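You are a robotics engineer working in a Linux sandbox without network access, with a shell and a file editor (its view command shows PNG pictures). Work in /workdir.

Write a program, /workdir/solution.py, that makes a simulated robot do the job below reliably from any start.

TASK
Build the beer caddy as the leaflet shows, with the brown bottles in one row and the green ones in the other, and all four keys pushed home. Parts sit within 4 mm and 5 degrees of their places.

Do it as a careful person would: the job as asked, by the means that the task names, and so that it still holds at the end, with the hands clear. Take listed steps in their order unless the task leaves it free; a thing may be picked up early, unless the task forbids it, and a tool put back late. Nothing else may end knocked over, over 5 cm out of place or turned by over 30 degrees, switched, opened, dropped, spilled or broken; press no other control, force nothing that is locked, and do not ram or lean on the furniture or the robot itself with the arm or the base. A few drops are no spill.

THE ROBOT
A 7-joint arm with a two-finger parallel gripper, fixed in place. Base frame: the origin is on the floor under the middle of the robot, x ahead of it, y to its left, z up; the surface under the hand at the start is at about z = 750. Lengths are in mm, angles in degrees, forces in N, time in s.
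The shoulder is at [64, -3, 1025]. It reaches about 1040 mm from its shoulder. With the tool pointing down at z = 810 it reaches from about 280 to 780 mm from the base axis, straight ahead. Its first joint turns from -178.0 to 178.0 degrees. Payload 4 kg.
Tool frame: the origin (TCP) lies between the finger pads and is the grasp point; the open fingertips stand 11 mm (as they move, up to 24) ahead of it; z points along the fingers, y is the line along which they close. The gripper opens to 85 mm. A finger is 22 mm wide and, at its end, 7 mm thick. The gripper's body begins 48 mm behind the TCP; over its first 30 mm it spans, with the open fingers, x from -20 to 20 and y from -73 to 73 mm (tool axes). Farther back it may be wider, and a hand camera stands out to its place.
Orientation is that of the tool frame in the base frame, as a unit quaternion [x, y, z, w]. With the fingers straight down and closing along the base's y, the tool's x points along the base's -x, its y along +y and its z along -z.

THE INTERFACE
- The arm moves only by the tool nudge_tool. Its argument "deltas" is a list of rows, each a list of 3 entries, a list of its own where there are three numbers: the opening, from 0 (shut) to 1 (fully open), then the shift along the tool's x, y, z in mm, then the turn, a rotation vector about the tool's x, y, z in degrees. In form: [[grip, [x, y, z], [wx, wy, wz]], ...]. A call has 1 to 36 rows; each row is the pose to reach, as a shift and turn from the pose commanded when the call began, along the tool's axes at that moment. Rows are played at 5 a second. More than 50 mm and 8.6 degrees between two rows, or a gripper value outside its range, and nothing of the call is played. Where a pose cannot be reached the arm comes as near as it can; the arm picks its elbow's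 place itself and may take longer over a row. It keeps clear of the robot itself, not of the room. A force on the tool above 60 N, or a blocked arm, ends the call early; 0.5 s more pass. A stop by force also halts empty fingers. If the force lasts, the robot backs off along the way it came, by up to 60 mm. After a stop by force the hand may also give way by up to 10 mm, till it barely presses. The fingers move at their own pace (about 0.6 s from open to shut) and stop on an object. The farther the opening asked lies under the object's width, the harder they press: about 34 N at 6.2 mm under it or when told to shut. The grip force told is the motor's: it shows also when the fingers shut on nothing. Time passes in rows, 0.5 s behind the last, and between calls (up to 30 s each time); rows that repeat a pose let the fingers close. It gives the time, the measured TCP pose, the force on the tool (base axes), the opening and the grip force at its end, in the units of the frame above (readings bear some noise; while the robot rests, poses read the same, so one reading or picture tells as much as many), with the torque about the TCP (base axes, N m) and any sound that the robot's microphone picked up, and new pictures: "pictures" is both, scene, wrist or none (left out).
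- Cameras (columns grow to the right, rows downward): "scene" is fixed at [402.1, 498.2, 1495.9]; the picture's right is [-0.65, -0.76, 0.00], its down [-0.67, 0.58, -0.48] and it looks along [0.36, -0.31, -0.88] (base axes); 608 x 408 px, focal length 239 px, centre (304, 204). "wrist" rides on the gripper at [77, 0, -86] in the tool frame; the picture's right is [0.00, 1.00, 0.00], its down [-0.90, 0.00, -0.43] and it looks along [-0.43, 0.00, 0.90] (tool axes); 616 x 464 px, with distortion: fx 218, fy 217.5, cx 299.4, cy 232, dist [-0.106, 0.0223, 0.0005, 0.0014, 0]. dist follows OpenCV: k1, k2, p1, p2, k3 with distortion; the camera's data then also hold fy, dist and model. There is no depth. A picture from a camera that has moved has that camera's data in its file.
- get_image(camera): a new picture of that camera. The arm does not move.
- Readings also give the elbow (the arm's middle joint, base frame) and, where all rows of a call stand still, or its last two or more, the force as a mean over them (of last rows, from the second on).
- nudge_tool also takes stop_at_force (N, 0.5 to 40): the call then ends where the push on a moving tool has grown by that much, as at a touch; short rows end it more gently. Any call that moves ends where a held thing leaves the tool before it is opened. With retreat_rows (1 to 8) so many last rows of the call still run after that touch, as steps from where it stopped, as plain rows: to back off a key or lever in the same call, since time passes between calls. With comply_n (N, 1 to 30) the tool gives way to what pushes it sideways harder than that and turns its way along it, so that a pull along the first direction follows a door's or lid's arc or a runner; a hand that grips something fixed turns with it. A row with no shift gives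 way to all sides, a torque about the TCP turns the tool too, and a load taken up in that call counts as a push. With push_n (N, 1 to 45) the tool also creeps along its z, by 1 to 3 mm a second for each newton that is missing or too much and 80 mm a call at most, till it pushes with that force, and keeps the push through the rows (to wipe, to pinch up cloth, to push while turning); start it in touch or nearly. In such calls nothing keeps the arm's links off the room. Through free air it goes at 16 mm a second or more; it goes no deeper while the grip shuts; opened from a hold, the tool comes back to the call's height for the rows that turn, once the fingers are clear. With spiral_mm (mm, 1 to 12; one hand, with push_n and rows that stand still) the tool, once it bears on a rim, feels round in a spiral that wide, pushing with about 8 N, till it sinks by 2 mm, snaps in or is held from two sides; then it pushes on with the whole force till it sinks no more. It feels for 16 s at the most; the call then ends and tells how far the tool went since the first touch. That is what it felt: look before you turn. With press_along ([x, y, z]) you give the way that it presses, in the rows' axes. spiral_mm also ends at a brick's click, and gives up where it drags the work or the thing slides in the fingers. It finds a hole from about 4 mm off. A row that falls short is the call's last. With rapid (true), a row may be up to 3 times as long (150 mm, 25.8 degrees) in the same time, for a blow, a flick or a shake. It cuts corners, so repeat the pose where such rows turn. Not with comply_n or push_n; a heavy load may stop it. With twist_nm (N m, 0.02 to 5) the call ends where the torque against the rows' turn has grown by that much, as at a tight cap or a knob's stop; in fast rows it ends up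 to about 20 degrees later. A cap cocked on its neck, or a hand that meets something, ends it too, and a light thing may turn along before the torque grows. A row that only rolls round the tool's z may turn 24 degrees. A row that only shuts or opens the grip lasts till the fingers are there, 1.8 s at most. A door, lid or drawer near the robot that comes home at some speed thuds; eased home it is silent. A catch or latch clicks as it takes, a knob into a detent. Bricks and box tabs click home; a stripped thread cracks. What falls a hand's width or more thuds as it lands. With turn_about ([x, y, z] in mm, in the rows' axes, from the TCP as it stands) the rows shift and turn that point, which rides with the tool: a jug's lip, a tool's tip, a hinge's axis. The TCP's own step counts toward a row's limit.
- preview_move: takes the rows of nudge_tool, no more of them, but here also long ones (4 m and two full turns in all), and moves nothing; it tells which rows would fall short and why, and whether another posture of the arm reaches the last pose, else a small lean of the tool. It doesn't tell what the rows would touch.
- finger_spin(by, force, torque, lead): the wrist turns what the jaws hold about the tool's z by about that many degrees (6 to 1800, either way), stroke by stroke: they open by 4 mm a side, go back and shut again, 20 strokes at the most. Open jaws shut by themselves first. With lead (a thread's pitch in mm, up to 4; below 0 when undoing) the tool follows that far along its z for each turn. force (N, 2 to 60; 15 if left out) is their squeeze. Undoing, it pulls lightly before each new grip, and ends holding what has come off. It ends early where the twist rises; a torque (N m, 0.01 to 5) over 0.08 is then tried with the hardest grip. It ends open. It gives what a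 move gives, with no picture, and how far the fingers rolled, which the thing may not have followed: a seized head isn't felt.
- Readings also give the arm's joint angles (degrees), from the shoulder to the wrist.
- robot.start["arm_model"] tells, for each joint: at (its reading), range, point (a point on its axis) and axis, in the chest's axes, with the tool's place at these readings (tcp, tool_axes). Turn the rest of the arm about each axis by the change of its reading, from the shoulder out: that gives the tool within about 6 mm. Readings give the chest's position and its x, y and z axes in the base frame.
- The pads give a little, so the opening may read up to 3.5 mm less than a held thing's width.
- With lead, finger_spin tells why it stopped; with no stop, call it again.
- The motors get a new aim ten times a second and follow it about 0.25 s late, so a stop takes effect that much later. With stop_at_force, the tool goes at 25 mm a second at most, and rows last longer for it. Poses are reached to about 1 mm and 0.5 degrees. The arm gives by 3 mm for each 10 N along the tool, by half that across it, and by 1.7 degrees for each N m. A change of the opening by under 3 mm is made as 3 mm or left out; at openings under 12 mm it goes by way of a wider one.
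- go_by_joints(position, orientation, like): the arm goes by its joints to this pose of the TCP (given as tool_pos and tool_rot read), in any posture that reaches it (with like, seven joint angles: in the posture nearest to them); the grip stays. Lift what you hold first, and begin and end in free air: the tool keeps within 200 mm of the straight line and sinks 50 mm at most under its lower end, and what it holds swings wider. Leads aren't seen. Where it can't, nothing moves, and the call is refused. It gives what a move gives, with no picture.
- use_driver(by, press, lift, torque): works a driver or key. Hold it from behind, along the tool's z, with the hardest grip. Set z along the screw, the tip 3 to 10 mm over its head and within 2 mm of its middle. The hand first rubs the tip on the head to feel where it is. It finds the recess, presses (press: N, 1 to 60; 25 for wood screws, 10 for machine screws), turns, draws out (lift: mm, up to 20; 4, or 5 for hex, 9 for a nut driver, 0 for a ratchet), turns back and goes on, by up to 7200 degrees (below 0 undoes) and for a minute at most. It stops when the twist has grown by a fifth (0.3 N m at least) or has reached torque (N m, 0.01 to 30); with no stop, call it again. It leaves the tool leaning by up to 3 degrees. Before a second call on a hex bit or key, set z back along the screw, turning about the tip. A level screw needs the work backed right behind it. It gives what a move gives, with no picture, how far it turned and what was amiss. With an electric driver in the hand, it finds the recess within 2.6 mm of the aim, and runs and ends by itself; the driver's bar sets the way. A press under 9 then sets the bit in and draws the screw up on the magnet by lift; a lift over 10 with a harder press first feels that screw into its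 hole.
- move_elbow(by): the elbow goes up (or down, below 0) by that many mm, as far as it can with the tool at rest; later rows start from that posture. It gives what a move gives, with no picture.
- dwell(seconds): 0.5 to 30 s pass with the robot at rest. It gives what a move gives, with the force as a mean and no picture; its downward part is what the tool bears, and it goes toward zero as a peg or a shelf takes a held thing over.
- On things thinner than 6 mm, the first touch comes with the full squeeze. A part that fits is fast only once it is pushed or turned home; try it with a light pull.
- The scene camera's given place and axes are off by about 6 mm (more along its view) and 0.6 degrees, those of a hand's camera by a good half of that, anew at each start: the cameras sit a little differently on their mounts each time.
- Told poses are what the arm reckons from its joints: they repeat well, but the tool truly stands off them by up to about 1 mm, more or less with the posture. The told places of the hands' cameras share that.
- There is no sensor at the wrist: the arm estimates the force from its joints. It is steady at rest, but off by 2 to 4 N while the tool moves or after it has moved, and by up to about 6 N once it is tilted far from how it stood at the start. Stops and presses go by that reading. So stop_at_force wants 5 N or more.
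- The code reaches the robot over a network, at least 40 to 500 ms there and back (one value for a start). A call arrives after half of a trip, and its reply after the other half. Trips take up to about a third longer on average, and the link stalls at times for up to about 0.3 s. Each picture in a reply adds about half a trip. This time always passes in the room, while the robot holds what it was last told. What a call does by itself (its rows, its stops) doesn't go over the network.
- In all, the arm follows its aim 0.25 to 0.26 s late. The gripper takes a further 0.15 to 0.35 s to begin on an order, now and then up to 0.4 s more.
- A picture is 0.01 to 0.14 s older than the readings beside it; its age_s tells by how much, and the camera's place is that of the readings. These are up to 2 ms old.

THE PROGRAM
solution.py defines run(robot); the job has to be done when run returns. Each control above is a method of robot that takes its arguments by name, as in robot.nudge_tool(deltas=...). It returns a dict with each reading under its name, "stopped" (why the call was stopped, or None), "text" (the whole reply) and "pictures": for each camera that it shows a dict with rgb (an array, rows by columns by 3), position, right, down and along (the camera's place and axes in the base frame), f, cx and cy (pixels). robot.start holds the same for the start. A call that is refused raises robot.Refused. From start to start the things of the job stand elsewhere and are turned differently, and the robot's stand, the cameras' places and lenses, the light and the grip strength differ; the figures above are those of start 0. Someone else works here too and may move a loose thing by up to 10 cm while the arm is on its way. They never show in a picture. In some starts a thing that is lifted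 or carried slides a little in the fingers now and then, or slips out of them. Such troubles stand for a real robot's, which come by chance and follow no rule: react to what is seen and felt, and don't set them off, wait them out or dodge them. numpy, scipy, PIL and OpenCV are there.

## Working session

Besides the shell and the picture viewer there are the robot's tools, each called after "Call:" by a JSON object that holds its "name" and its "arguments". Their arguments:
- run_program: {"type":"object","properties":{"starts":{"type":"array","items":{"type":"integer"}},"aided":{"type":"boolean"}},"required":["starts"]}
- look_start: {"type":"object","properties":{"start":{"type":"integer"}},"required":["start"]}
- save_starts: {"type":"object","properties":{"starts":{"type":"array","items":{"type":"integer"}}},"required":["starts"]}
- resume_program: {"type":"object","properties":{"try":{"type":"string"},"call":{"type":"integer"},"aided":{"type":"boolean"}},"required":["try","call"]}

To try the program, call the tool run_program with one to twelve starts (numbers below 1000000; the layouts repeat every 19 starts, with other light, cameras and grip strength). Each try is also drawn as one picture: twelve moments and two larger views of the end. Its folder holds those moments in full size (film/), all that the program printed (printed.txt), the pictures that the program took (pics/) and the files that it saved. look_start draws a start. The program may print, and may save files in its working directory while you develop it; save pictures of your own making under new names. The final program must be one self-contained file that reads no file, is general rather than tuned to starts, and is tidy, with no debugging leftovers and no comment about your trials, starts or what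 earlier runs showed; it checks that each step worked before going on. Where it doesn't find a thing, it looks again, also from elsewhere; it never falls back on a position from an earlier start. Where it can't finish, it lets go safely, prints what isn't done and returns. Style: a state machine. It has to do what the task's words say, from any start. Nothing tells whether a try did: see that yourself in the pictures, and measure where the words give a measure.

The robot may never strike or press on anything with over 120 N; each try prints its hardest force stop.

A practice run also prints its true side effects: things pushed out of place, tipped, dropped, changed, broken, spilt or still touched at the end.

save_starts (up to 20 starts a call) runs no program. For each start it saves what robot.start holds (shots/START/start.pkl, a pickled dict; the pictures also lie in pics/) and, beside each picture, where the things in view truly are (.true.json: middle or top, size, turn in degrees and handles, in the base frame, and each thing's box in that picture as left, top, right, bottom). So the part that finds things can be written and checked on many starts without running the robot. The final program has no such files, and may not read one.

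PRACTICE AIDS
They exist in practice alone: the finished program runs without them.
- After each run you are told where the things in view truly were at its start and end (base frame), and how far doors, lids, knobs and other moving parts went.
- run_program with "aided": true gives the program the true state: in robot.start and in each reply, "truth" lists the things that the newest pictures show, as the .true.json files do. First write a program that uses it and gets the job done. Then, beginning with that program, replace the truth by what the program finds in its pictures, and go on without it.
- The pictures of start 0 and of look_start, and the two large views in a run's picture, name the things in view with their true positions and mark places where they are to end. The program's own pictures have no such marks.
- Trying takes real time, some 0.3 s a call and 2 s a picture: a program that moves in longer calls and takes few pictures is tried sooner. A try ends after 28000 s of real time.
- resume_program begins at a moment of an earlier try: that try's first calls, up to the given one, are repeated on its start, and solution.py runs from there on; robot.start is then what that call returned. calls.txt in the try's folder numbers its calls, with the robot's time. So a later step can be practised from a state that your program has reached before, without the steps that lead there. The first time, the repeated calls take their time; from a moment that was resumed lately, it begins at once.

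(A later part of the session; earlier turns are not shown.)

```bash
cd /workdir && ls runs | tail -15; ls runs/036_start97 runs/036_start97/film; cat runs/036_start97/printed.txt | tail -20; cat dbg.py
```

```text
033_start85
034_start82
035_start69
036_start86
036_start87
036_start88
036_start89
036_start90
036_start91
036_start92
036_start93
036_start94
036_start95
036_start96
036_start97
runs/036_start97:
calls.txt
detail.txt
film
film.png
log.pkl
pics
printed.txt
solution.py
st

runs/036_start97/film:
00_0s.png
01_64s.png
02_133s.png
03_191s.png
04_268s.png
05_431s.png
06_598s.png
07_939s.png
08_1103s.png
09_1297s.png
10_1603s.png
11_1825s.png
Trouble: the brown bottle is not where it was
END job 19 calls 747 t 1825 real 3153


# ================= dev only
import pickle as _pk, time as _time, os as _os, traceback as _tb, io as _io
np.set_printoptions(precision=1, suppress=True, linewidth=200)
RESUME = None
STOP = None
_G = globals()
_LOG = []
def _registry():
    reg = {}
    for n, v in list(_G.items()):
        if isinstance(v, (Shape, Kind)) or (isinstance(v, type) and v.__module__ == Job.__module__): reg[n] = v
        if isinstance(v, Kind):
            for i, g in enumerate(v.grasps): reg['%s#%d' % (n, i)] = g
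    return reg
_REG = _registry(); _IDS = {id(v): n for n, v in _REG.items()}
class _P(_pk.Pickler):
    def persistent_id(self, o):
        if isinstance(o, _Robot): return 'robot'
        if isinstance(o, View): return 'none'
        return _IDS.get(id(o))
class _U(_pk.Unpickler):
    def persistent_load(self, n): return _R[0] if n == 'robot' else None if n == 'none' else _REG[n]
_R = [None]; _J = [None]; _SEEN = set()
class _Robot:
    def __init__(s, r, n=0): s.r, s.n, s.start, s.Refused, s.truth, s.t = r, n, r.start, r.Refused, None, 0
    def __getattr__(s, name):
        f = getattr(s.r, name)
        def call(**k):
            out = f(**k); s.n += 1; s.t = out.get('time', s.t)
            if 'truth' in out and name == 'get_image': s.truth = out['truth']
            if name == 'move_elbow': _F.write('   #%d rows elbow %.0f p %s q %s\n' % (s.n, k['by'], np.array(out['tool_pos']), np.round(out['joint angles']).astype(int)))
            if name == 'nudge_tool':
                extra = {a: b for a, b in out.items() if not a.startswith('joints allow') and a not in ('stops so far', 'mean force', 'stopped', 'text', 'time', 'tool_pos', 'tool_rot', 'ft_force', 'ft_torque', 'gripper_width', 'finger_force', 'joint angles', 'elbow', 'chest position', 'chest axes', 'pictures', 'truth')}
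                _F.write('   #%d rows %d sf %s p %s F %s w %.1f q %s\n' % (s.n, len(k['deltas']), k.get('stop_at_force'), np.array(out['tool_pos']), np.array(out['ft_force']), out['gripper_width'], np.round(out['joint angles']).astype(int)))
                if out['stopped'] or extra: _say('   #%d STOP' % s.n, (out['stopped'] or '')[:60], {a: b for a, b in extra.items() if a not in (out['stopped'] or '')} or '', np.array(out['ft_force']))
            return out
        return call
_F = open('detail.txt', 'w', buffering=1)
def _say(*a):
    _F.write(' '.join(map(str, a)) + '\n')
def _truth(kind, pose):
    tr = _R[0].truth
    if not tr: return ''
    tr = tr['things'] if isinstance(tr, dict) else tr
    c = carry(pose, kind.shape.centre); word = {'brown bottle': 'amber', 'green bottle': 'bottle'}.get(kind.name, kind.name)
    m = [t for t in tr if word in t['name'] and 'centre' in t]
    if not m: return 'T?'
    t = min(m, key=lambda t: norm(t['centre'] - c))
    if kind in BOTTLES and norm(t['centre'] - c) > 45: return 'T?'
    return 'T-est %s yaw %s tilt %s/%.1f' % ((t['centre'] - c) @ pose[:3, :3], '-' if kind in BOTTLES else '%.1f' % wrap(t['yaw'] - yaw_of(pose), 90), t['tilt'], tilt_of(pose))
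_view0 = Arm.view
def _view(self):
    v = _view0(self); v.n = _R[0].n; job = _J[0]; tr = _R[0].truth
    if tr and job and job.world.site is not None:
        mine = [carry(v.tool @ job.held if job.held is not None and t is job.transfer.thing else t.pose, t.shape.centre) for t in job.world.things]
        for t in (tr['things'] if isinstance(tr, dict) else tr):
            if 'centre' in t and any(k in t['name'] for k in ('caddy', 'divider', 'key', 'ale bottle')) and norm(np.array(mine) - t['centre']).min() > 4 and (t['name'], tuple(t['centre'])) not in _SEEN:
                _SEEN.add((t['name'], tuple(t['centre']))); _say('   UNEXPECTED', t['name'], t['centre'], 'yaw', t['yaw'], 'tilt', t['tilt'], 'off %.0f' % norm(np.array(mine) - t['centre']).min())
    return v
Arm.view = _view
def _rec(name, views, things):
    _LOG.append(dict(name=name, views=[(v.n, v.tool, v.opening) for v in views], told=[v.told[:3,3] for v in views], mount=views[0].camera.mount, gains=views[0].camera.gains, things=[(_IDS[id(s)], T) for s, T in things]))
    return '[%d] %s pic %s' % (len(_LOG) - 1, name, views[-1].n)
def _wrap(name, report):
    f = _G[name]
    def g(*a, **k):
        t = _time.process_time(); r = f(*a, **k)
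        try: _say('  ', report(r, *a, **k), '(%.1fs)' % (_time.process_time() - t))
        except Exception: _say(_tb.format_exc())
        return r
    _G[name] = g
_wrap('refit', lambda f, views, w, th: '%s %s d %s sh %.2f n %d %s' % (_rec('refit', views, [(th.shape, f.pose)] + w.bodies([th])), th.kind.name, f.values, f.share, f.count, _truth(th.kind, f.pose)))
_wrap('fit_hold', lambda f, v, w, th, held, *a: '%s xzp %s cad %s sh %.2f n %d sup %.2f %s | %s' % (_rec('hold', [v], [(th.shape, v.tool @ f.held)] + [(t.shape, f.caddy @ swayed(t.seat, f.sway)) for t in w.built() if t is not th]), f.values[[0, 2, 4]], f.values[6:11], f.share, f.count, f.support, _truth(th.kind, v.tool @ f.held), _truth(floor_kind, f.caddy).split(' yaw')[0]))
_follow0 = Sighting.follow
def _follow(s, v):
    t = _time.process_time(); r = _follow0(s, v); job = _J[0]; kind = job.transfer.thing.kind; P = v.tool @ r[0] @ job.held
    out = _rec('slide', [v], [(kind.shape, P)]); _LOG[-1].update(held=job.held, width=job.transfer.grasp.width)
    _say('  ', '%s %s y %.1f sh %.2f n %d %s (%.1fs)' % (out, 'SLID %s' % s.values[::2] if r[1] else 'still', s.values[1], r[2], len(s.points), _truth(kind, P), _time.process_time() - t)); return r
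Sighting.follow = _follow
_wrap('find_panel', lambda f, vs, w, th: '%s %s at %s z %s sh %.2f n %d score %.2f %s' % (_rec('panel', vs, [(th.shape, f.pose)] + w.bodies([th])), th.kind.name, carry(f.pose, th.shape.centre), np.round(f.pose[2, :3] * 100), f.share, f.count, f.score, _truth(th.kind, f.pose)))
_wrap('check_panels', lambda r, vs, w, *a: 'check_panels %s' % [t.kind.name for t in r])
_wrap('fit_swing', lambda f, v, w, th, *a: '%s d %s sh %.2f n %d %s' % (_rec('hang', [v], [(th.shape, v.tool @ f.held)]), f.values, f.share, f.count, _truth(th.kind, v.tool @ f.held)))
_S0 = Sighting.__init__
def _S1(self, v, kind, held, width, others):
    _S0(self, v, kind, held, width, others); _rec('sight', [v], [(kind.shape, v.tool @ held)] + others)
Sighting.__init__ = _S1
def _seat(f, w, th):
    seat = swayed(th.seat, w.sway if th.kind is handle_kind else f.sway); pv = shift(*carry(seat, th.shape.centre)); return f.caddy @ pv @ screw(f.values[:6]) @ inv(pv) @ seat
_wrap('fit_seat', lambda f, views, w, th, *a: '%s d %s cad %s sh %.2f n %d err %.2f %s' % (_rec('seat', views, [(th.shape, _seat(f, w, th))] + [(t.shape, f.caddy @ swayed(t.seat, f.sway)) for t in w.built() if t is not th]), f.values[:6], f.values[6:11], f.share, f.count, f.error, _truth(th.kind, _seat(f, w, th))))
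_wrap('fit_key', lambda r, views, w, head: '%s score %.2f at %s z %s %s' % (_rec('key', views, [(KEY, r[1])]), r[0], carry(r[1], KEY.centre), np.round(r[1][2, :3] * 100), _truth(key_kind, r[1])))
_wrap('calibrate', lambda r, views, *a: 'mount %s %s' % (np.round(unscrew(views[0].camera.mount), 2).tolist(), None if r is None else (r[:2, 3], round(yaw_of(r), 2), _truth(floor_kind, r))))
_wrap('choose_site', lambda r, *a: 'site %s' % (None if r is None else (r[:2, 3], round(yaw_of(r))),))
_wrap('plan_transfer', lambda r, *a: 'plan %s' % (None if r is None else '%s: %s at %s tilt %d g%d -> %s' % (r.step.title, r.thing.kind.name, r.thing.middle, tilt_of(r.thing.pose), r.thing.kind.grasps.index(r.grasp), r.step.way[-1][:3, 3])))
_wrap('plan_push', lambda r, w, th: 'push %s %s %s' % (th.kind.name, th.middle, r and r[1]))
_wrap('take_stock', lambda r, ch, w: '%s %s' % (_rec('stock', ch.views, w.bodies()), ['%s %d,%d t%d' % (t.kind.name[:5], *t.middle[:2], tilt_of(t.pose)) for t in w.loose()]))
_touch0 = Job.touch
def _touch(self, *a, **k):
    r = _touch0(self, *a, **k); _say('   touch beyond %.1f' % r); return r
Job.touch = _touch
def _save(job, name):
    _os.makedirs('st', exist_ok=True)
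    reply = job.arm.reply; job.arm.reply = None
    with open('st/%d_%s.pkl' % (_R[0].n, name), 'wb') as f: _P(f).dump((job, name, _R[0].n))
    job.arm.reply = reply
def _state(name):
    f = getattr(Job, name)
    def g(self, *a):
        _J[0] = self
        _say('%s  call %d t %.0f real %.0f job %d' % (name.upper(), _R[0].n, _R[0].t, _time.time() - _T0, self.done))
        if name in ('plan', 'carry', 'align', 'insert', 'recover', 'pick', 'finish', 'check'): _save(self, name)
        if STOP is not None and name == 'plan' and self.done >= STOP: return None
        try: return f(self, *a)
        except Trouble as e: _say('TROUBLE', e); raise
        except Exception: _say('TROUBLE', _tb.format_exc()); print(_tb.format_exc()[-600:]); raise
    g.__name__ = name; setattr(Job, name, g)
for _n in 'rise make_room survey hang examine calibrate plan inspect pick carry approach align insert seat release verify straighten press recover check finish let_go'.split():
    if hasattr(Job, _n): _state(_n)
def run(robot):
    global _T0
    _T0 = _time.time(); _R[0] = _Robot(robot)
    try:
        if RESUME:
            job, name, _R[0].n = _U(_io.BytesIO(__import__('base64').b64decode(RESUME))).load(); job.arm.read(robot.start)
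            fresh = Job.__new__(Job); a0 = Arm.__init__; Arm.__init__ = lambda s, r: None; fresh.__init__(None); Arm.__init__ = a0
            for k, v in fresh.__dict__.items(): job.__dict__.setdefault(k, v)
            if name == 'plan' and job.done < 16: job.jobs = fresh.jobs
            for k, v in World().__dict__.items(): job.world.__dict__.setdefault(k, v)
            for t in job.world.things: t.__dict__.setdefault('strayed', False)
            for st in [s for j in job.jobs for s in j] + ([job.transfer.step] if job.transfer else []): st.__dict__.setdefault('rest', st.way[-1])
            job.run(getattr(job, name))
        else:
            job = Job(_R[0]); job.run(job.rise)
        print('END job', job.done, 'calls', _R[0].n, 't %.0f real %.0f' % (_R[0].t, _time.time() - _T0))
    except Exception:
        print(_tb.format_exc()[-900:])
    finally:
        _pk.dump(_LOG, open('log.pkl', 'wb'))
```

```bash
cd /workdir && cat src/a_geom.py src/b_parts.py
```

```text
import copy
import functools
import itertools

import cv2
import numpy as np
from scipy import ndimage
from scipy.sparse import csgraph
from scipy.spatial import ConvexHull
from scipy.spatial.transform import Rotation

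TABLE = 750.0
BOARD = 8.0
UP = np.array([0.0, 0.0, 1.0])


# ---------------------------------------------------------------- poses (4 x 4, mm, degrees)

def shift(x=0.0, y=0.0, z=0.0):
    T = np.eye(4)
    T[:3, 3] = x, y, z
    return T


def turn(x=0.0, y=0.0, z=0.0):
    T = np.eye(4)
    T[:3, :3] = cv2.Rodrigues(np.radians([x, y, z]))[0]
    return T


def inv(T):
    out = np.eye(4)
    out[:3, :3] = T[:3, :3].T
    out[:3, 3] = -T[:3, :3].T @ T[:3, 3]
    return out


def carry(T, points):
    return np.asarray(points, float) @ T[:3, :3].T + T[:3, 3]


def screw(v):
    return shift(*v[:3]) @ turn(*v[3:])


def unscrew(T):
    return np.r_[T[:3, 3], Rotation.from_matrix(T[:3, :3]).as_rotvec(degrees=True)]


def flat(x, y, z, yaw):
    return shift(x, y, z) @ turn(z=yaw)


def yaw_of(T):
    return np.degrees(np.arctan2(T[1, 0], T[0, 0]))


def levelled(T):
    """The pose, standing on the table."""
    return flat(T[0, 3], T[1, 3], TABLE, yaw_of(T))


def tilt_of(T):
    return np.degrees(np.arccos(np.clip(T[2, 2], -1, 1)))


def bearing(v):
    return np.degrees(np.arctan2(v[1], v[0]))


def wrap(angle, period=360.0):
    return (angle + period / 2) % period - period / 2


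def norm(v):
    return np.linalg.norm(v, axis=-1)


def ramp(x, zero, one):
    return np.clip((x - zero) / (one - zero), 0, 1)


def raised(T, dz):
    return shift(z=dz) @ T


def hand_pose(point, heading, pitch=0.0):
    """Fingers down, the camera behind them as seen along the heading; pitch swings them forward."""
    return shift(*point) @ turn(z=heading) @ turn(y=180.0 - pitch)


# ---------------------------------------------------------------- shapes

def box(xs, ys, zs):
    return np.array(list(itertools.product(xs, ys, zs)), float)


def plate(outline, thickness):
    """A convex outline in x and z, with its thickness along y."""
    return np.array([(x, y, z) for x, z in outline for y in (-thickness / 2, thickness / 2)], float)


def mirrored(solids, axis):
    flip = np.ones(3)
    flip[axis] = -1
    return list(solids) + [s * flip for s in solids]


def circle(radius, z, count=12):
    angles = np.linspace(0, 2 * np.pi, count, endpoint=False)
    return np.c_[radius * np.cos(angles), radius * np.sin(angles), np.full(count, float(z))]


def hull_of(corners):
    """Face planes and edges of a convex solid."""
    equations = ConvexHull(corners).equations
    planes = equations[np.unique(np.round(equations, 4) + 0.0, axis=0, return_index=True)[1]]
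    touching = np.abs(corners @ planes[:, :3].T + planes[:, 3]) < 1e-3
    edges = [(corners[i], corners[j]) for i, j in itertools.combinations(range(len(corners)), 2)
             if np.sum(touching[i] & touching[j]) >= 2 and norm(corners[i] - corners[j]) > 1e-3]
    return planes, edges


def skin(solid, spacing):
    """Points all over a convex solid's surface."""
    planes, edges = hull_of(solid)
    points = [np.linspace(a, b, int(norm(b - a) / spacing) + 2) for a, b in edges]
    for plane in planes:
        face = solid[np.abs(solid @ plane[:3] + plane[3]) < 1e-3]
        middle = face.mean(0)
        axes = np.linalg.svd(face - middle)[2][:2]
        steps = np.arange(-12, 13) * 2.0 * spacing
        grid = middle + box(steps, steps, [0])[:, :2] @ axes
        points.append(grid[(grid @ planes[:, :3].T + planes[:, 3]).max(1) < 1e-3])
    return np.unique(np.round(np.vstack(points), 1), axis=0)


class Shape:
    """A union of convex solids."""

    def __init__(self, solids, spacing=3.0):
        self.solids, self.spacing = solids, spacing
        self.hulls = [hull_of(s) for s in solids]
        most = max(len(p) for p, _ in self.hulls)
        self.planes = np.array([p[np.arange(most) % len(p)] for p, _ in self.hulls])
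        self.bounds = np.array([(s.min(0), s.max(0)) for s in solids])
        self.corners = np.vstack(solids)
        self.low, self.high = self.corners.min(0), self.corners.max(0)
        self.centre = (self.low + self.high) / 2
        self.radius = norm(self.high - self.low) / 2

    def surface(self):
        return np.vstack([skin(s, 3 * self.spacing) for s in self.solids])

    def creases(self):
        """Points along the edges that show, and the edges' directions there."""
        points, ways = [], []
        for a, b in (edge for _, edges in self.hulls for edge in edges):
            length = norm(b - a)
            if length < 3.5:
                continue
            count = int((length - 2.5) / self.spacing) + 1
            way = (b - a) / length
            on_edge = (a + b) / 2 + (np.arange(count) - (count - 1) / 2)[:, None] * self.spacing * way
            u = np.cross(way, [0.3, 0.5, 0.81])
            u /= norm(u)
            ring = circle(0.2, 0, 24) @ np.array([u, np.cross(way, u), way])
            inside = self.heights((on_edge[:, None] + ring).reshape(-1, 3)).max(2).min(1) < 1e-6
            filled = inside.reshape(count, -1).mean(1)
            real = (np.abs(filled - 0.5) > 0.09) & (filled < 0.95)
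            points.append(on_edge[real])
            ways.append(np.tile(way, (real.sum(), 1)))
        return np.vstack(points), np.vstack(ways)

    def edges(self, eye):
        return self.creases

    def heights(self, points):
        flat_planes = self.planes.reshape(-1, 4)
        return (points @ flat_planes[:, :3].T + flat_planes[:, 3]).reshape(len(points), *self.planes.shape[:2])

    def distance(self, points):
        """Distance from the shape, on the safe side; below 0 inside."""
        beyond = np.maximum(self.bounds[:, 0] - points[:, None], points[:, None] - self.bounds[:, 1])
        by_bounds, by_faces = norm(np.maximum(beyond, 0)), self.heights(points).max(2)
        return np.where(by_faces > 0, np.maximum(by_bounds, by_faces), by_faces).min(1)

    def hides(self, eye, points, grow=-0.05):
        """Whether the shape lies between the eye and each point."""
        at_eye = self.heights(eye[None]) - grow
        slope = self.heights(points) - grow - at_eye
        slope[np.abs(slope) < 1e-9] = 1e-9
        crossing = -at_eye / slope
        enter = np.where(slope < 0, crossing, 0.0).max(2)
        leave = np.where(slope > 0, crossing, 1.0).min(2)
        return (np.maximum(enter, 0.0) < np.minimum(leave, 1.0)).any(1)


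def apart(shape, A, B):
    """How far a shape's corners at one pose are from those at another."""
    return norm(carry(A, shape.corners)[:, None] - carry(B, shape.corners)).min(1).max()


class Round(Shape):
    """A stack of cut cones (r0, z0, r1, z1) round the z axis, with some rims (r, z) that show as edges."""

    def __init__(self, cones, rims):
        super().__init__([np.vstack([circle(r0, z0), circle(r1, z1)]) for r0, z0, r1, z1 in cones], 4.0)
        self.cones, self.rims = np.array(cones, float), np.vstack([circle(r, z, 36) for r, z in rims])

    def edges(self, eye):
        points, ways = [self.rims], [np.cross(UP, self.rims) / norm(self.rims[:, :2])[:, None]]
        for r0, z0, r1, z1 in self.cones:
            slope = (r1 - r0) / (z1 - z0)
            facing = (r0 + slope * (eye[2] - z0)) / max(norm(eye[:2]), 1e-6)
            if abs(facing) < 0.98 and z1 - z0 > 8:
                heights = np.arange(z0 + 3, z1 - 2, self.spacing)[:, None]
                for angle in np.arctan2(eye[1], eye[0]) + np.arccos(facing) * np.array([1, -1]):
                    out = np.array([np.cos(angle), np.sin(angle), 0])
                    points.append((r0 + slope * (heights - z0)) * out + heights * UP)
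                    ways.append(np.tile((UP + slope * out) / np.hypot(1, slope), (len(heights), 1)))
        return np.vstack(points), np.vstack(ways)

    def distance(self, points):
        r, z = norm(points[:, :2])[:, None], points[:, 2:]
        r0, z0, r1, z1 = self.cones.T
        slope = (r1 - r0) / (z1 - z0)
        return np.maximum((r - r0 - slope * (z - z0)) / np.hypot(1, slope), np.maximum(z0 - z, z - z1)).min(1)


# ---------------------------------------------------------------- the parts
# Each part stands on its origin, with x along its length and z up.

def frame(xs, ys, zs, hole_xs, hole_ys):
    """A flat box with an upright hole."""
    return [box((xs[0], hole_xs[0]), ys, zs), box((hole_xs[1], xs[1]), ys, zs),
            box(hole_xs, (ys[0], hole_ys[0]), zs), box(hole_xs, (hole_ys[1], ys[1]), zs)]


def tapered(x0, x1, ys, zs, bevel):
    return np.vstack([box([x0], ys, zs), box([x1], (ys[0] + bevel, ys[1] - bevel), (zs[0] + bevel, zs[1] - bevel))])


FLOOR = Shape(
    mirrored([box((-96, 96), (3.5, 62), (14, 26)), box((-96, 96), (44, 60), (0, 14))], 1)
    + [box((-96, 96), (-3.5, 3.5), (14, 21))]
    + mirrored(frame((96, 133), (-30, 30), (14, 26), (108, 123), (-5.5, 5.5))
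               + [tapered(133, 136, (-30, 30), (14, 26), 2)], 0))

END = Shape(
    [box((-30.5, 30.5), (-6, 6), (0, 13.5)), box((-30.5, 30.5), (-6, 6), (26.5, 75))]
    + mirrored([box((30.5, 86), (-6, 6), (0, 75)),
                plate([(72.5, 75), (86, 75), (86, 115), (74.5, 115), (72.5, 113)], 12),
                plate([(0, 75), (62.5, 75), (62.5, 113), (60.5, 115), (0, 115)], 12),
                plate([(11.5, 115), (56, 115), (27, 260), (19, 268), (11.5, 268)], 12)], 0)
    + [box((-11.5, 11.5), (-6, 6), (115, 237.6)), box((-11.5, 11.5), (-6, 6), (254.6, 268))])
SIDE = Shape([box((-122, 122), (-4.5, 4.5), (40, 80)), box((-95.5, 95.5), (-4.5, 4.5), (0, 40))]
             + mirrored([box((108.5, 122), (-4.5, 4.5), (0, 40))], 0))
LONG = Shape([np.vstack([box((-95, 95), (-3, 3), (3, 35)), box((-93, 93), (-1.5, 1.5), [0])]),
              plate([(-28.5, 35), (28.5, 35), (28.5, 63), (26.5, 65), (-26.5, 65), (-28.5, 63)], 6)]
             + mirrored([plate([(35.5, 35), (95, 35), (95, 65), (37.5, 65), (35.5, 63)], 6)], 0))
SHORT = Shape([box((-62, 62), (-3, 3), (30, 60))]
              + mirrored([plate([(3.5, 30), (62, 30), (62, 2), (60, 0), (5.5, 0), (3.5, 2)], 6)], 0))
HANDLE = Shape([box((-108, 108), (-11, 11), (0, 16))]
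               + mirrored([box((108, 123), (5.5, 11), (0, 16)), box((108, 123), (-11, -5.5), (0, 16)),
                           box((123, 133), (-11, 11), (0, 16)), tapered(133, 136, (-11, 11), (0, 16), 2)], 0))
KEY = Shape([np.vstack([box((-6.7, 6.7), (-5, 5), [22]), box((-7, 7), (-5, 5), [2.5]), box((-5, 5), (-3, 3), [0])]),
             box((-7, 7), (-11, 11), (22, 44))], 2.0)
BOTTLE = Round([(27.6, 0, 27.6, 105), (27.6, 105, 13, 150), (13, 150, 13, 186), (14, 186, 14, 191)],
               [(27.6, 0), (14, 191)])
BOTTLE_CLOSE_UP = Round(BOTTLE.cones, [(27.6, 0), (27.6, 105), (14, 186), (14, 191)])

RACK_PITCH = 44.0
RACK = Shape([box((-159.5, 159.5), (-195, 65), (-BOARD, 0))]
             + [box((x - reach, x + reach), (RACK_PITCH * row + side * (half + 0.5), RACK_PITCH * row + side * (half + 8)), (0, top))
                for x, row, half, reach, top in ((-80, 1, 3, 45, 16), (80, 1, 3, 45, 16), (0, 0, 3, 65, 16), (0, -1, 4.5, 65, 16),
                                                 (0, -2, 4.5, 65, 16), (0, -3, 6, 65, 22), (0, -4, 6, 65, 22)) for side in (1, -1)])
SOCKETS = np.array([(x, -54.0, 0.0) for x in (-120, -40, 40, 120)])
SOCKET_TOP = 24.0
TRAY = Shape([box((-158, 158), (-80, 190), (-BOARD, 0))]
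             + [box((x - 11.5, x + 11.5), (y - 14, y + 14), (0, SOCKET_TOP)) for x, y, _ in SOCKETS]
             + mirrored([box((65, 75), (-19, 19), (0, 12))] + mirrored([box((65, 75), (11.5, 19), (12, 26))], 1), 0))
LEAFLET_SLOPE = 0.65
LEAFLET = Shape([box((-213, 213), (-3, 200), (0, 6)),
                 np.vstack([box((-213, 213), (-3, 170), [0]), box((-213, 213), (158, 170), [252])])])
PEDESTAL = Shape([box((-150, 150), (-110, 110), (0, 1100))])


# ---------------------------------------------------------------- the hand (tool frame)

def fingertip(opening):
    """How far the fingertips stand ahead of the TCP."""
    return -32.8 + np.sqrt(57.5 ** 2 - (opening / 2 - 5.5) ** 2)


def link(a, b, radius, half_width):
    """A bar between two points in y and z."""
    ends = np.vstack([circle(radius, 0, 6)[:, :2] + end for end in (a, b)])
    return np.array([(x, y, z) for x in (-half_width, half_width) for y, z in ends[ConvexHull(ends).vertices]])


PALM_EDGE = np.array([8.0, 0.0, -49.0])
WRIST = Shape([box((-20, 20), (-22, 22), (-78, -49)), np.vstack([box((-20, 20), (-38, 38), (-78, -64)), circle(38, -104, 8)]),
               np.vstack([circle(39, -104, 8), circle(39, -230, 8)]),
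               np.vstack([circle(41, -230, 8), circle(60, -290, 8), circle(60, -365, 8)]),
               box((-53, -30), (-16, 16), (-118, -84)), box((35, 80), (-45, 45), (-170, -135)),
               box((35, 98), (-13, 13), (-135, -105)), box((65, 98), (-13, 13), (-105, -83))], 4.0)


@functools.lru_cache(maxsize=None)
def fingers(opening):
    half, tip = opening / 2, fingertip(opening)
    swing = np.radians(33.2) - np.arcsin((half - 5.5) / 57.5)
    knuckle = 30.6 + 31.7 * np.cos(swing), -83.5 + 31.7 * np.sin(swing)
    inner, outer = (half + 7.5, tip - 44.5), (half + 25.5, tip - 51)
    return Shape(mirrored([box((-11, 11), (half, half + 7.5), (tip - 38, tip)),
                           np.vstack([box((-8, 8), (half + 7, half + 12), [tip - 6]),
                                      box((-8, 8), (half + 7, half + 14), [tip - 38])]),
                           link(inner, outer, 7, 13), link((13.2, -77.5), inner, 6, 18.5),
                           link(knuckle, outer, 7, 13.5), link((30.6, -83.5), knuckle, 7, 13.5)], 1), 2.0)


@functools.lru_cache(maxsize=None)
def hand_points(opening):
    return np.vstack([fingers(opening).surface, WRIST.surface])
```

```bash
cd /workdir && cat src/c_view.py src/d_kinds.py
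```

```text
# ---------------------------------------------------------------- pictures

class Camera:
    """What all pictures of a camera share: its place on the hand, the correction of its told pose, its white balance."""

    def __init__(self):
        self.place, self.mount, self.gains = np.eye(4), np.eye(4), np.ones(3, np.float32)


class View:
    """One picture with its place, and with the hand's pose and opening at that time."""

    def __init__(self, picture, camera, tool, opening):
        self.rgb = np.asarray(picture["rgb"])[..., :3].astype(np.float32)
        u, _, vt = np.linalg.svd(np.array([picture["right"], picture["down"], picture["along"]], float).T)
        self.told = shift(*picture["position"])
        self.told[:3, :3] = u @ vt
        self.camera, self.tool, self.opening = camera, tool, int(round(opening))
        self.focal = np.array([picture["f"], picture.get("fy", picture["f"])], float)
        self.middle = np.array([picture["cx"], picture["cy"]], float)
        self.lens, self.hiding = np.array(picture.get("dist", np.zeros(5)), float), ()

    @property
    def pose(self):
        return self.told @ self.camera.mount

    @property
    def eye(self):
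        return self.pose[:3, 3]

    def pixels(self, points, pose=None):
        local = carry(inv(self.pose if pose is None else pose), points)
        depth = np.maximum(local[..., 2], 1e-3)
        x, y = local[..., 0] / depth, local[..., 1] / depth
        r2 = np.minimum(x * x + y * y, 9.0)
        k1, k2, p1, p2, k3 = self.lens
        radial = 1 + r2 * (k1 + r2 * (k2 + r2 * k3))
        bent = np.stack([x * radial + 2 * p1 * x * y + p2 * (r2 + 2 * x * x),
                         y * radial + p1 * (r2 + 2 * y * y) + 2 * p2 * x * y], -1)
        return np.clip(bent * self.focal + self.middle, -1e4, 1e4)

    def rays(self, pixels):
        matrix = np.array([[self.focal[0], 0, self.middle[0]], [0, self.focal[1], self.middle[1]], [0, 0, 1]])
        ideal = cv2.undistortPointsIter(np.asarray(pixels, float).reshape(-1, 1, 2), matrix, self.lens, None, None,
                                        (cv2.TERM_CRITERIA_COUNT, 20, 0))[:, 0]
        rays = np.c_[ideal, np.ones(len(ideal))] @ self.pose[:3, :3].T
        return rays / norm(rays)[:, None]

    def on_level(self, pixels, z):
        rays = self.rays(pixels)
        return self.eye + rays * ((z - self.eye[2]) / np.minimum(rays[:, 2], -1e-3))[:, None]

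    def frames(self, pixels, border=3):
        height, width = self.rgb.shape[:2]
        return ((pixels >= border) & (pixels <= (width - 1 - border, height - 1 - border))).all(-1)

    def around(self, solids):
        """A mask that is 0 on some convex solids, and 1 elsewhere."""
        mask = np.ones(self.rgb.shape[:2], np.uint8)
        for solid in solids:
            points = np.linspace(solid[:, None], solid, 7).reshape(-1, 3)
            points = points[(points - self.eye) @ self.pose[:3, 2] > 0.2 * norm(points - self.eye)]
            if len(points):
                cv2.fillConvexPoly(mask, cv2.convexHull(np.round(self.pixels(points)).astype(np.int32)), 0)
        return cv2.erode(mask, np.ones((4, 4)), borderValue=0).astype(np.float32)

    def unmasked(self):
        return self.around([carry(self.tool, solid) for solid in fingers(self.opening).solids + WRIST.solids[:2]])

    def grain(self):
        slope = ndimage.gaussian_filter1d(cv2.blur(self.rgb, (1, 3))[::6], 0.65, axis=1, order=1)
        return max(0.75, np.percentile(norm(slope), 30))

    def ignoring(self, bodies, hiding=(), beside=None):
        """This view with the bodies masked, as the hand is, and all that is `beside` a solid. The `hiding` bodies may
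        stand in front of what is looked for."""
        view = copy.copy(self)
        view.colours, view.hiding = self.colours, hiding
        view.unmasked = self.unmasked * self.around([carry(T, solid) for shape, T in bodies for solid in shape.solids])
        if beside is not None:
            view.unmasked *= 1 - self.around([beside])
        return view

    def colours(self):
        """For each material, how much each pixel looks like it. In a glare, orange washes out till it may be wood."""
        levels = cv2.GaussianBlur(self.rgb, (3, 3), 0.5)
        top, middle, low = levels.transpose(2, 0, 1)
        gains = self.camera.gains ** ramp(top, 250, 220)[..., None]
        red, green, blue = np.log(levels * gains + 6).transpose(2, 0, 1)
        warm, cool, light = red - green, blue - green, red - np.log(120.0)
        plain = ramp(warm, -0.16, -0.07) * ramp(warm, 0.47, 0.35)
        found = {
            "table": ramp(warm, -0.06, -0.14) * ramp(cool, -0.48, -0.38),
            "paint": ramp(warm, -0.3, -0.45) * ramp(cool, -0.48, -0.38),
            "wood": plain * ramp(light, -0.1, 0.25) * ramp(cool, -0.15, -0.32) * ramp(cool, -1.05, -0.85),
            "bright": plain * ramp(light, -0.05, 0.3) * ramp(cool, -1.05, -0.85),
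            "white": ramp(np.abs(warm), 0.16, 0.09) * ramp(cool, -0.26, -0.16) * ramp(light, -0.5, -0.15),
            "walnut": ramp(warm, 0.19, 0.29) * ramp(warm, 0.8, 0.65) * ramp(light, 0.45, 0.2) * ramp(cool, -0.55, -0.42),
            "orange": ramp(warm + 0.5 * cool, 0.08, 0.22)
            * np.maximum(ramp(light + 0.6 * warm, 0.3, 0.65), ramp(warm, 0.45, 0.65)),
            "gold": ramp(cool, -0.65, -0.9) * ramp(warm, -0.02, 0.08) * ramp(warm, 0.55, 0.43),
            "brown": ramp(warm, 0.0, 0.4) * ramp(light + 0.6 * warm, 0.65, 0.3),
            "green": ramp(warm, -0.12, -0.28) * ramp(cool, -0.3, -0.48)}
        washed_out = ramp(top, 232, 248) * ramp(top - low, 20, 40) * (0.5 + 0.5 * ramp(top - middle, 35, 70))
        found["orange"] = np.maximum(found["orange"], washed_out)
        over_table = red - np.average(green, weights=found["table"] + 1e-3)
        found["pale"] = plain * ramp(warm, 0.3, 0.2) * ramp(cool, -0.62, -0.45) * ramp(over_table, 0.15, 0.35)
        found["timber"] = ramp(warm, -0.16, -0.07) * ramp(warm, 0.6, 0.48) * ramp(over_table - 0.5 * cool, 0.45, 0.7)
        found["amber"] = np.maximum(found["brown"], found["gold"])
        found["pale ale"] = np.maximum(found["green"], 0.4 * found["white"])
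        found["shank"] = np.maximum.reduce([found["bright"] * ramp(cool, -0.05, -0.2), 0.25 * found["orange"],
                                            0.8 * ramp(warm + cool, -0.15, -0.28) * plain])
        return {name: np.round(255 * image).astype(np.uint8) for name, image in found.items()}

    def edge_slopes(self, profiles, blur):
        """Along the second axis of rows of colours: the contrast, and the slope of the light. The lens blurs the light
        itself, so that tells where an edge is. In the shade, contrast counts as much more as the grain allows."""
        contrast, slope = (blur / 0.65 * norm(ndimage.gaussian_filter1d(levels, blur, axis=1, order=1, mode="nearest"))
                           for levels in (profiles, profiles ** 2.2))
        return contrast * np.clip(90 / (profiles.mean(2) + 1), 1, max(1, 1.5 / self.grain)), slope

    def edge_maps(self):
        """How near each spot is to an upright edge of the picture, and to a level one; three times as fine across it."""
        maps = []
        for image in (self.rgb, self.rgb.transpose(1, 0, 2)):
            contrast, slope = self.edge_slopes(cv2.resize(cv2.blur(image, (1, 3)), None, fx=3, fy=1), 1.95)
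            peaks = ramp(contrast, 3, 12) * (slope >= cv2.dilate(slope, np.ones((1, 3))))
            maps.append(functools.reduce(np.maximum, (np.roll(peaks, k, 1) * 0.94 ** (k * k) for k in range(-7, 8))))
        return maps

    def on_edge(self, pixels, level):
        upright_map, level_map = self.edge_maps
        return np.where(level, sample(level_map, pixels[..., ::-1] * (3, 1) + (1, 0)),
                        sample(upright_map, pixels * (3, 1) + (1, 0)))

    def tint(self, colour, pixels):
        return sample(self.colours[colour], pixels) / np.float32(255)

    def past_palm(self, points):
        """Which points in the tool's frame lie on the near side of the palm's edge."""
        eye = carry(inv(self.tool), self.eye)
        ray, edge = points - eye, PALM_EDGE - eye
        return ray[..., 0] * edge[2] > ray[..., 2] * edge[0]

    def sees(self, points, things=()):
        """Which points are in the picture, and neither behind the hand nor behind one of the things."""
        pixels, local = self.pixels(points), carry(inv(self.tool), points)
        in_gap = (np.abs(local[:, 1]) < min(self.opening / 2 + 2, 14)) & (norm(local) < 150) & self.past_palm(local)
        seen = self.frames(pixels) & (in_gap | (sample(self.unmasked, pixels) > 0.9))
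        for shape, T in things:
            back = inv(T)
            which = np.flatnonzero(seen)
            eye, local = carry(back, self.eye), carry(back, points[which])
            ray = local - eye
            nearest = np.clip(ray @ (shape.centre - eye) / np.sum(ray * ray, 1), 0, 1)
            near = norm(eye + ray * nearest[:, None] - shape.centre) < shape.radius + 3
            if near.any():
                seen[which[near][shape.hides(eye, local[near])]] = False
        return seen


def sample(image, pixels):
    """The image at an array of pixels."""
    count = pixels.size // 2
    table = np.zeros((-(-count // 256) * 256 + 256, 2), np.float32)
    table[:count] = pixels.reshape(-1, 2)
    values = cv2.remap(image, table.reshape(-1, 256, 2), None, cv2.INTER_LINEAR, borderMode=cv2.BORDER_REPLICATE)
    return values.reshape(len(table), -1)[:count].reshape(pixels.shape[:-1] + image.shape[2:])


def balance(views):
    """Sets the camera's white balance by the table's green."""
    spots = box(np.arange(280, 900, 15), np.arange(-600, 600, 15), [TABLE])
    seen = np.vstack([sample(view.rgb, view.pixels(spots[view.sees(spots)])) for view in views]) + 6
    tints = np.log(seen / seen[:, 1:2])
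    green = (tints[:, 0] < -0.08) & (tints[:, 2] > -0.5) & (tints[:, 2] < 0.15)
    if green.mean() > 0.1:
        views[0].camera.gains = np.exp((-0.24, 0, -0.18) - np.median(tints[green], 0)).astype(np.float32)


def evidence(views, colour, points, doubt=0.05):
    """How much the points look like a material, as a mean over the views that show them."""
    total, weight = 0.0, doubt
    for view in views:
        pixels, ray = view.pixels(points), view.eye - points
        steep = np.maximum(ray[..., 2] ** 2 / np.sum(ray * ray, -1), 0.3)
        shown = sample(view.unmasked, pixels) * steep
        total, weight = total + shown * view.tint(colour, pixels), weight + shown
    return total / weight


def find_edges(view, points, ways, reach):
    """For model edge points: the nearby picture edge, the direction across it, and its contrast."""
    at = view.pixels(points)
    along = view.pixels(points + 0.5 * ways) - at
    along /= np.maximum(norm(along), 1e-9)[:, None]
    across = along[:, ::-1] * (1, -1)
    steps = np.arange(-reach - 2.0, reach + 2.01, 0.5)
    line = at[:, None] + steps[None, :, None] * across[:, None]
    profile = sum(sample(view.rgb, line + k * along[:, None]) for k in (-1.0, 0.0, 1.0)) / 3
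    contrast, slope = view.edge_slopes(profile, 1.3)
    inner = slope[:, 1:-1]
    peaks = (inner >= slope[:, :-2]) & (inner > slope[:, 2:]) & (np.abs(steps[1:-1]) <= reach)
    merit = np.sqrt(contrast[:, 1:-1]) * peaks * np.exp(-(steps[1:-1] / reach) ** 2)
    best = merit.argmax(1) + 1
    rows = np.arange(len(at))
    before, top, after = slope[rows, best - 1], slope[rows, best], slope[rows, best + 1]
    offset = steps[best] + 0.25 * np.clip((after - before) / np.maximum(2 * top - before - after, 1e-6), -1, 1)
    return at + offset[:, None] * across, across, contrast[rows, best] * (merit.max(1) > 0)


class Fit:
    """The outcome of fitting: values, how many edge points of the leading things the pictures bear out (as a share
    and as a count), that share for the other things (support), and a merit by which fits of the same things compare."""

    def __init__(self, values, borne_out, leading):
        self.values = values
        self.count = int(np.sum(borne_out & leading))
        self.share = self.count / max(leading.sum(), 1)
        self.support = (np.sum(borne_out & ~leading) + 20) / (np.sum(~leading) + 30)
        self.merit = np.sum((borne_out - 0.4) * (1 + leading))


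def fit_edges(views, layout, leeway, reaches=(6, 4, 3, 2, 2), others=(), mount=None, start=None, group=1):
    """Finds the values for which the things of layout(values, view) lie best on the pictures' edges.

    leeway is how far each value is expected to be from 0; mount(values) may give the camera's correction. The
    first `group` things are those whose agreement is counted.
    """
    leeway = np.asarray(leeway, float)
    values = np.zeros(len(leeway)) if start is None else np.array(start, float)
    borne_out = leading = np.zeros(0, bool)
    for reach in reaches:
        if mount:
            views[0].camera.mount = mount(values)
        matches = []
        for view in views:
            things = layout(values, view)
            for index, (shape, T) in enumerate(things):
                points, ways = shape.edges(carry(inv(T), view.eye))
                seen = view.sees(carry(T, points), list(things) + list(others))
                if seen.any():
                    found = find_edges(view, carry(T, points[seen]), ways[seen] @ T[:3, :3].T, reach)
                    matches.append((view, index, points[seen], *found))
        if not matches:
            break

        def misses(trial):
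            placed = {view: layout(trial, view) for view in views}
            correction = mount(trial) if mount else None
            return np.concatenate([
                np.sum((view.pixels(carry(placed[view][index][1], points),
                                    None if correction is None else view.told @ correction) - target) * across, 1)
                for view, index, points, target, across, _ in matches])

        contrast = np.concatenate([m[-1] for m in matches])
        trust = np.clip((contrast - 3.0) / 15.0, 0, 1)
        base = misses(values)
        slopes = np.array([(misses(values + 0.01 * e) - base) / 0.01 for e in np.eye(len(values))]).T
        step = np.zeros(len(values))
        for scale in np.geomspace(reach / 1.5, max(0.4, reach / 5), 5):
            weight = trust / (1 + ((base + slopes @ step) / scale) ** 2) ** 2
            normal = (slopes.T * weight) @ slopes + np.diag(1 / leeway ** 2)
            step = -np.linalg.solve(normal, slopes.T @ (weight * base) + values / leeway ** 2)
        values = values + step
        borne_out = (np.abs(base + slopes @ step) < 0.8) & (contrast > 5.0)
        leading = np.concatenate([np.full(len(m[2]), m[1] < group) for m in matches])
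    if mount:
        views[0].camera.mount = mount(values)
    return Fit(values, borne_out, leading)


# ---------------------------------------------------------------- kinds of parts, and the world

class Kind:
    """A sort of part: its shape, points (colour, points) by which it is known, and the turns that leave it the same."""

    def __init__(self, name, shape, marks, spins=(0, 180)):
        self.name, self.shape, self.marks = name, shape, marks
        self.symmetries = [turn(z=spin) for spin in spins]
        self.grasps = []


def bottle_kind(name, glass, cap):
    body = np.vstack([circle(r, z, 6) for r, z in ((23, 8), (23, 55), (23, 100), (14, 130), (9, 160), (9, 178))])
    return Kind(name, BOTTLE, [(glass, body), (cap, circle(10, 190, 8))], range(0, 360, 15))


def panel_kind(name, shape, colour):
    points = box(*[np.linspace(low + 4, high - 4, count) for low, high, count in zip(shape.low, shape.high, (11, 2, 5))])
    points = np.unique(points * (1, shape is HANDLE, 1) + 0.0, axis=0)
    return Kind(name, shape, [(colour, points[shape.distance(points) < -1])])


floor_kind = Kind("floor", FLOOR, [])
end_kind = panel_kind("end", END, "timber")
side_kind = panel_kind("side", SIDE, "paint")
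long_kind = panel_kind("long divider", LONG, "pale")
short_kind = panel_kind("short divider", SHORT, "pale")
handle_kind = panel_kind("handle", HANDLE, "walnut")
key_kind = Kind("key", KEY, [("orange", box((-4, 4), (-7, 7), (26, 40)))])
brown_kind = bottle_kind("brown bottle", "amber", "gold")
green_kind = bottle_kind("green bottle", "pale ale", "white")
BOTTLES = (brown_kind, green_kind)
SLATS = (side_kind, long_kind, short_kind)
handle_kind.symmetries += [spin @ shift(z=16) @ turn(x=180) for spin in handle_kind.symmetries]

RACK_SLOTS = ([(short_kind, shift(x, RACK_PITCH)) for x in (-80, 80)]
              + [(kind, shift(y=-RACK_PITCH * row))
                 for row, kind in enumerate((long_kind, side_kind, side_kind, end_kind, end_kind))])
HANDLE_REST = shift(z=12)


class Grasp:
    """The tool's pose in a part's frame, given by the middle of the fingertips when the part rests as `rest` says.
    A rough one serves for stopovers only. `tight` is the least clearance that will do, if not the usual one, and
    `carried` what the grasp turns into when the part is lifted."""

    def __init__(self, tip, heading, pitch, width, cost, gap=8.0, rough=False, rest=np.eye(4), tight=None):
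        self.hold = inv(rest) @ hand_pose(tip, heading, pitch) @ shift(z=-fingertip(width))
        self.width, self.cost, self.rough, self.tight, self.carried = width, cost, rough, tight, self
        self.opening = int(min(width + 2 * gap, 85))

    def depth(self, shape):
        """How far the part reaches in between the pads, where 5 mm of their width bear on it."""
        back = np.arange(0.5, 24)
        pads = box((self.width / 2 - 0.3, 0.3 - self.width / 2), np.arange(-10.5, 11), fingertip(self.width) - back)[:, (1, 0, 2)]
        borne = (shape.distance(carry(self.hold, pads)) < 0).reshape(2, -1, len(back)).sum(1) >= 5
        return np.max(back * borne, 1).min()


def edge_grasps(z, width, xs, gap=8.0):
    """Grasps of a panel's top edge. From the first of the places along it, the camera sees the panel's corners best."""
    return [Grasp((x, 0, z), 0, pitch, width, abs(x - xs[0]) / 20 + abs(pitch) / 12, gap) for x in xs for pitch in PITCHES]


def fallen_grasps(shape):
    """Rough grasps of a side or divider: of its faces from all round, and from edge to edge as it lies flat. With the
    leaning ones of those, it can be stood on end."""
    (half, skin_depth, height), grasps = shape.high, []
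    for u, v in itertools.product((-1, -0.5, 0, 0.5, 1), (-1, 0, 1)):
        out = np.trunc([u, v])
        swings = ((), (0, 25, -25), (0, 22, -22, 45, -45))[np.count_nonzero(out)]
        for swing, (depth, gap, cost) in itertools.product(swings, ((12, 8, 1.0), (1, 4, 2.5))):
            pitch = np.arctan2(-out[0], out[1]) + np.radians(swing)
            tip = u * (half - 9) + depth * np.sin(pitch), 0, height / 2 + v * (height / 2 - 9) - depth * np.cos(pitch)
            grasps.append(Grasp(tip, 0, np.degrees(pitch), 2 * skin_depth, cost + abs(u) / 2, gap, True, tight=1.2))
    for way, x, lean, below, gap in itertools.product((1, -1), np.linspace(7 - half, half - 7, int(half / 6)), (0, 18, 33, 47, 60),
                                                      (4, -0.8, -2.5), (6, 2.5) if height < 80 else [6]):
        sin, cos = np.sin(np.radians(lean)), np.cos(np.radians(lean))
        tip = x - way * 11 * cos * bool(lean), -height / 2, 11 * sin - skin_depth - below
        cost = 1.5 + 5 * ramp(below, 0, -2.5) + (below < 0) + (6 - gap) / 2 + abs(x) / 50 + lean / 45
        if shape.distance(box((x - 4, x, x + 4), [0], (3, height - 3))).max() < 0:
            grasps.append(Grasp(tip, 90 - 90 * way, -lean, height, cost, gap, True, turn(x=90), 0.1))
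    return grasps


def taper_grasps():
    """Rough grasps across the taper of a fallen end. They work as hinges: once lifted, the end hangs nearly upright."""
    grasps = []
    for (z, width), way, pitch, below in itertools.product(((222, 72), (240, 65)), (1, -1), (20, 0, -18, -36), (2, -1, -3)):
        tip = 0, -z, 11 * abs(np.sin(np.radians(pitch))) - 6 - below
        grasps.append(Grasp(tip, -90 * way, pitch, width, 2.5 - below / 2 - way / 2, 6, True, turn(x=90), 0.1))
        grasps[-1].carried = Grasp((0, 0, z - 8), -90 * way, pitch + 15 * way, width, 0, 6)
    return grasps


def key_grasps():
    """Grasps across either side of the head: in its middle, and keeping off the planes of one face and of the shoulder.
    Rough ones take a key that stands on its head or lies in a tight spot, across or from end to end."""
    grasps = []

    def add(tip, lean, width, cost, rest, gap=6.0, rough=False):
        pair = [Grasp(tip, 180, lean, width, cost, gap, rough, rest), Grasp(tip, 0, -lean, width, cost + 0.2, gap, rough, rest)]
        depth = pair[0].depth(KEY)
        for grasp in pair if depth > 3 else ():
            grasp.cost += 4 * ramp(depth, 7.5, 3)
            grasps.append(grasp)

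    for upright, width, half in ((np.eye(4), 22, 7), (turn(z=90), 14, 11)):
        for lean in (0, 15, 25, 32, 40, 50, 60, 70, 80, 90):
            sin, cos = np.sin(np.radians(lean)), np.cos(np.radians(lean))
            add((2.5 - half + 11 * cos, 0, 24.5 + 11 * sin), lean, width, 0.6, upright)
            if lean < 45:
                add((-7 * sin, 0, 33 - 7 * cos), lean, width, 0.0, upright)
        for lean in (125, 140, 160, 180):
            sin, cos = np.sin(np.radians(lean)), np.cos(np.radians(lean))
            add((2.5 - half - 11 * cos, 0, 41.5 - 11 * sin), lean, width, 1.5, upright, rough=True)
        for above, gap in itertools.product((2.5, 9.5 if half == 7 else 12.5), (6, 3.5)):
            cost = 2 + (6 - gap) / 2 + above / 8
            for lean, z in itertools.product((70, 90, 110), (26, 33, 40)):
                out = above - half + 11 * abs(np.cos(np.radians(lean)))
                add((out, 0, z), lean, width, cost + abs(z - 33) / 10, upright, gap, True)
            for lean in (0, 15, -15):
                across = turn(z=90) @ turn(y=-90) @ shift(z=-22) @ upright
                add((0, 0, above - half + 11 * abs(np.sin(np.radians(lean)))), lean, 44, cost + 1, across, gap, True)
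    return grasps


PITCHES = (0, 12, -12, 24, -24, 36, -36)
floor_kind.grasps = [Grasp((x + 12 * way * np.sin(np.radians(pitch)), 0, 10), 90 - 90 * way, pitch, 60, abs(pitch) / 15)
                     for x in (-117, 117) for way in (1, -1) for pitch in PITCHES]
end_kind.grasps = [Grasp((x + 19 * np.sin(np.radians(pitch)), 0, z - 19 * np.cos(np.radians(pitch))), 0, pitch, 12,
                         abs(pitch) / 15 + cost) for x, z, cost in ((0, 249, 0), (-13, 255, 1), (13, 255, 1)) for pitch in PITCHES]
end_kind.grasps += taper_grasps()
side_kind.grasps = edge_grasps(52, 9, (62, 0)) + fallen_grasps(SIDE)
long_kind.grasps = edge_grasps(41, 6, (0, 15, -15)) + fallen_grasps(LONG)
short_kind.grasps = edge_grasps(38, 6, (-19, 19), 5.0) + fallen_grasps(SHORT)
BEHIND_MIDDLE = [Grasp((-28 + pitch / 5, 0, z), 0, pitch, 22, cost + abs(pitch - 24) / 5, tight=tight) for pitch in (0, 12, 18, 24, 30)
                 for z, cost, tight in ((-1, 0, None), (1.5 + 11 * np.sin(np.radians(pitch)), 5, 1.0))]
NEAR_TIP = [Grasp((-70, 0, -1), heading, 0, 22, cost) for heading, cost in ((0, 0), (180, 0.5))]
handle_kind.grasps = BEHIND_MIDDLE + NEAR_TIP + [
    Grasp((x, y, z), 0, 0, width, 1 + abs(x) / 40, 4, True, rest, 1.0)
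    for x in (0, 30, -30, 60, -60) for y, z, width, rest in ((0, 5, 22, np.eye(4)), (-8, 3, 16, turn(x=90)))]
key_kind.grasps = key_grasps()
BY_THE_NECK = [Grasp((14 * np.sin(np.radians(pitch)), 0, 176 - 14 * np.cos(np.radians(pitch))), 0, pitch, 28, cost, 12)
               for pitch, cost in ((12, 0), (0, 0.6), (24, 0.8), (36, 1.8), (-12, 3))]
brown_kind.grasps = green_kind.grasps = BY_THE_NECK + [
    Grasp((-12 * np.sin(np.radians(lean)), 0, 78 - 12 * np.cos(np.radians(lean))), 0, -lean, 55, 3, 12)
    for lean in (60, 75, 90, 105, 120)]


class Thing:
    """A part and where it is; once built in, `seat` is its pose on the caddy's floor. A panel or handle that has left
    its place in the rack or on the tray has `strayed`."""

    def __init__(self, kind, pose):
        self.kind, self.shape, self.pose, self.seat, self.strayed = kind, kind.shape, pose, None, False

    @property
    def middle(self):
        return carry(self.pose, self.shape.centre)


def swayed(seat, sway):
    """A seat on the caddy's floor, when the handle and its keys stand `sway` off the middle."""
    return shift(x=sway) @ seat if seat[2, 3] > 200 else seat


class World:
    """What is known of the table. `doubts` are the spots at which a part was looked or felt for in vain."""

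    def __init__(self):
        self.rack = self.tray = self.leaflet = self.floor = self.site = self.table = None
        self.things, self.doubts, self.sway = [], [], 0.0

    def fixtures(self):
        found = [(RACK, self.rack), (TRAY, self.tray), (LEAFLET, self.leaflet), (PEDESTAL, np.eye(4))]
        return [(shape, T) for shape, T in found if T is not None]

    def bodies(self, without=()):
        return self.fixtures() + [(t.shape, t.pose) for t in self.things if t not in without]

    def loose(self, kind=None):
        return [t for t in self.things if t.seat is None and kind in (None, t.kind)]

    def small(self):
        """The loose bottles and keys."""
        return [t for t in self.loose() if t.kind in BOTTLES + (key_kind,)]

    def panels(self):
        """The loose panels, and the handle if it is loose."""
        return [t for t in self.loose() if t not in self.small()]

    def built(self, kind=None):
        return [t for t in self.things if t.seat is not None and kind in (None, t.kind)]

    def doubted(self, point, radius=12.0):
        return sum(norm(point - spot) < radius for spot in self.doubts)

    def astray(self):
        """Whether the bare floor has yet to be taken to the site."""
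        return len(self.built()) == 1 and bool(apart(FLOOR, self.floor.pose, self.site) > 10)

    def set_caddy(self, pose, sway=None):
        self.sway = self.sway if sway is None else sway
        for thing in self.built():
            thing.pose = pose @ swayed(thing.seat, self.sway)

    def ground(self, point):
        """The height of the table or board under a point."""
        for shape, T in ((RACK, self.rack), (TRAY, self.tray)):
            if T is not None:
                local = carry(inv(T), point)[:2]
                if np.all((local > shape.low[:2]) & (local < shape.high[:2])):
                    return TABLE + BOARD
        return TABLE

    def lowered(self, shape, pose):
        """The pose, shifted till the shape just touches the ground."""
        return raised(pose, max(self.ground(corner) - corner[2] for corner in carry(pose, shape.corners)))
```

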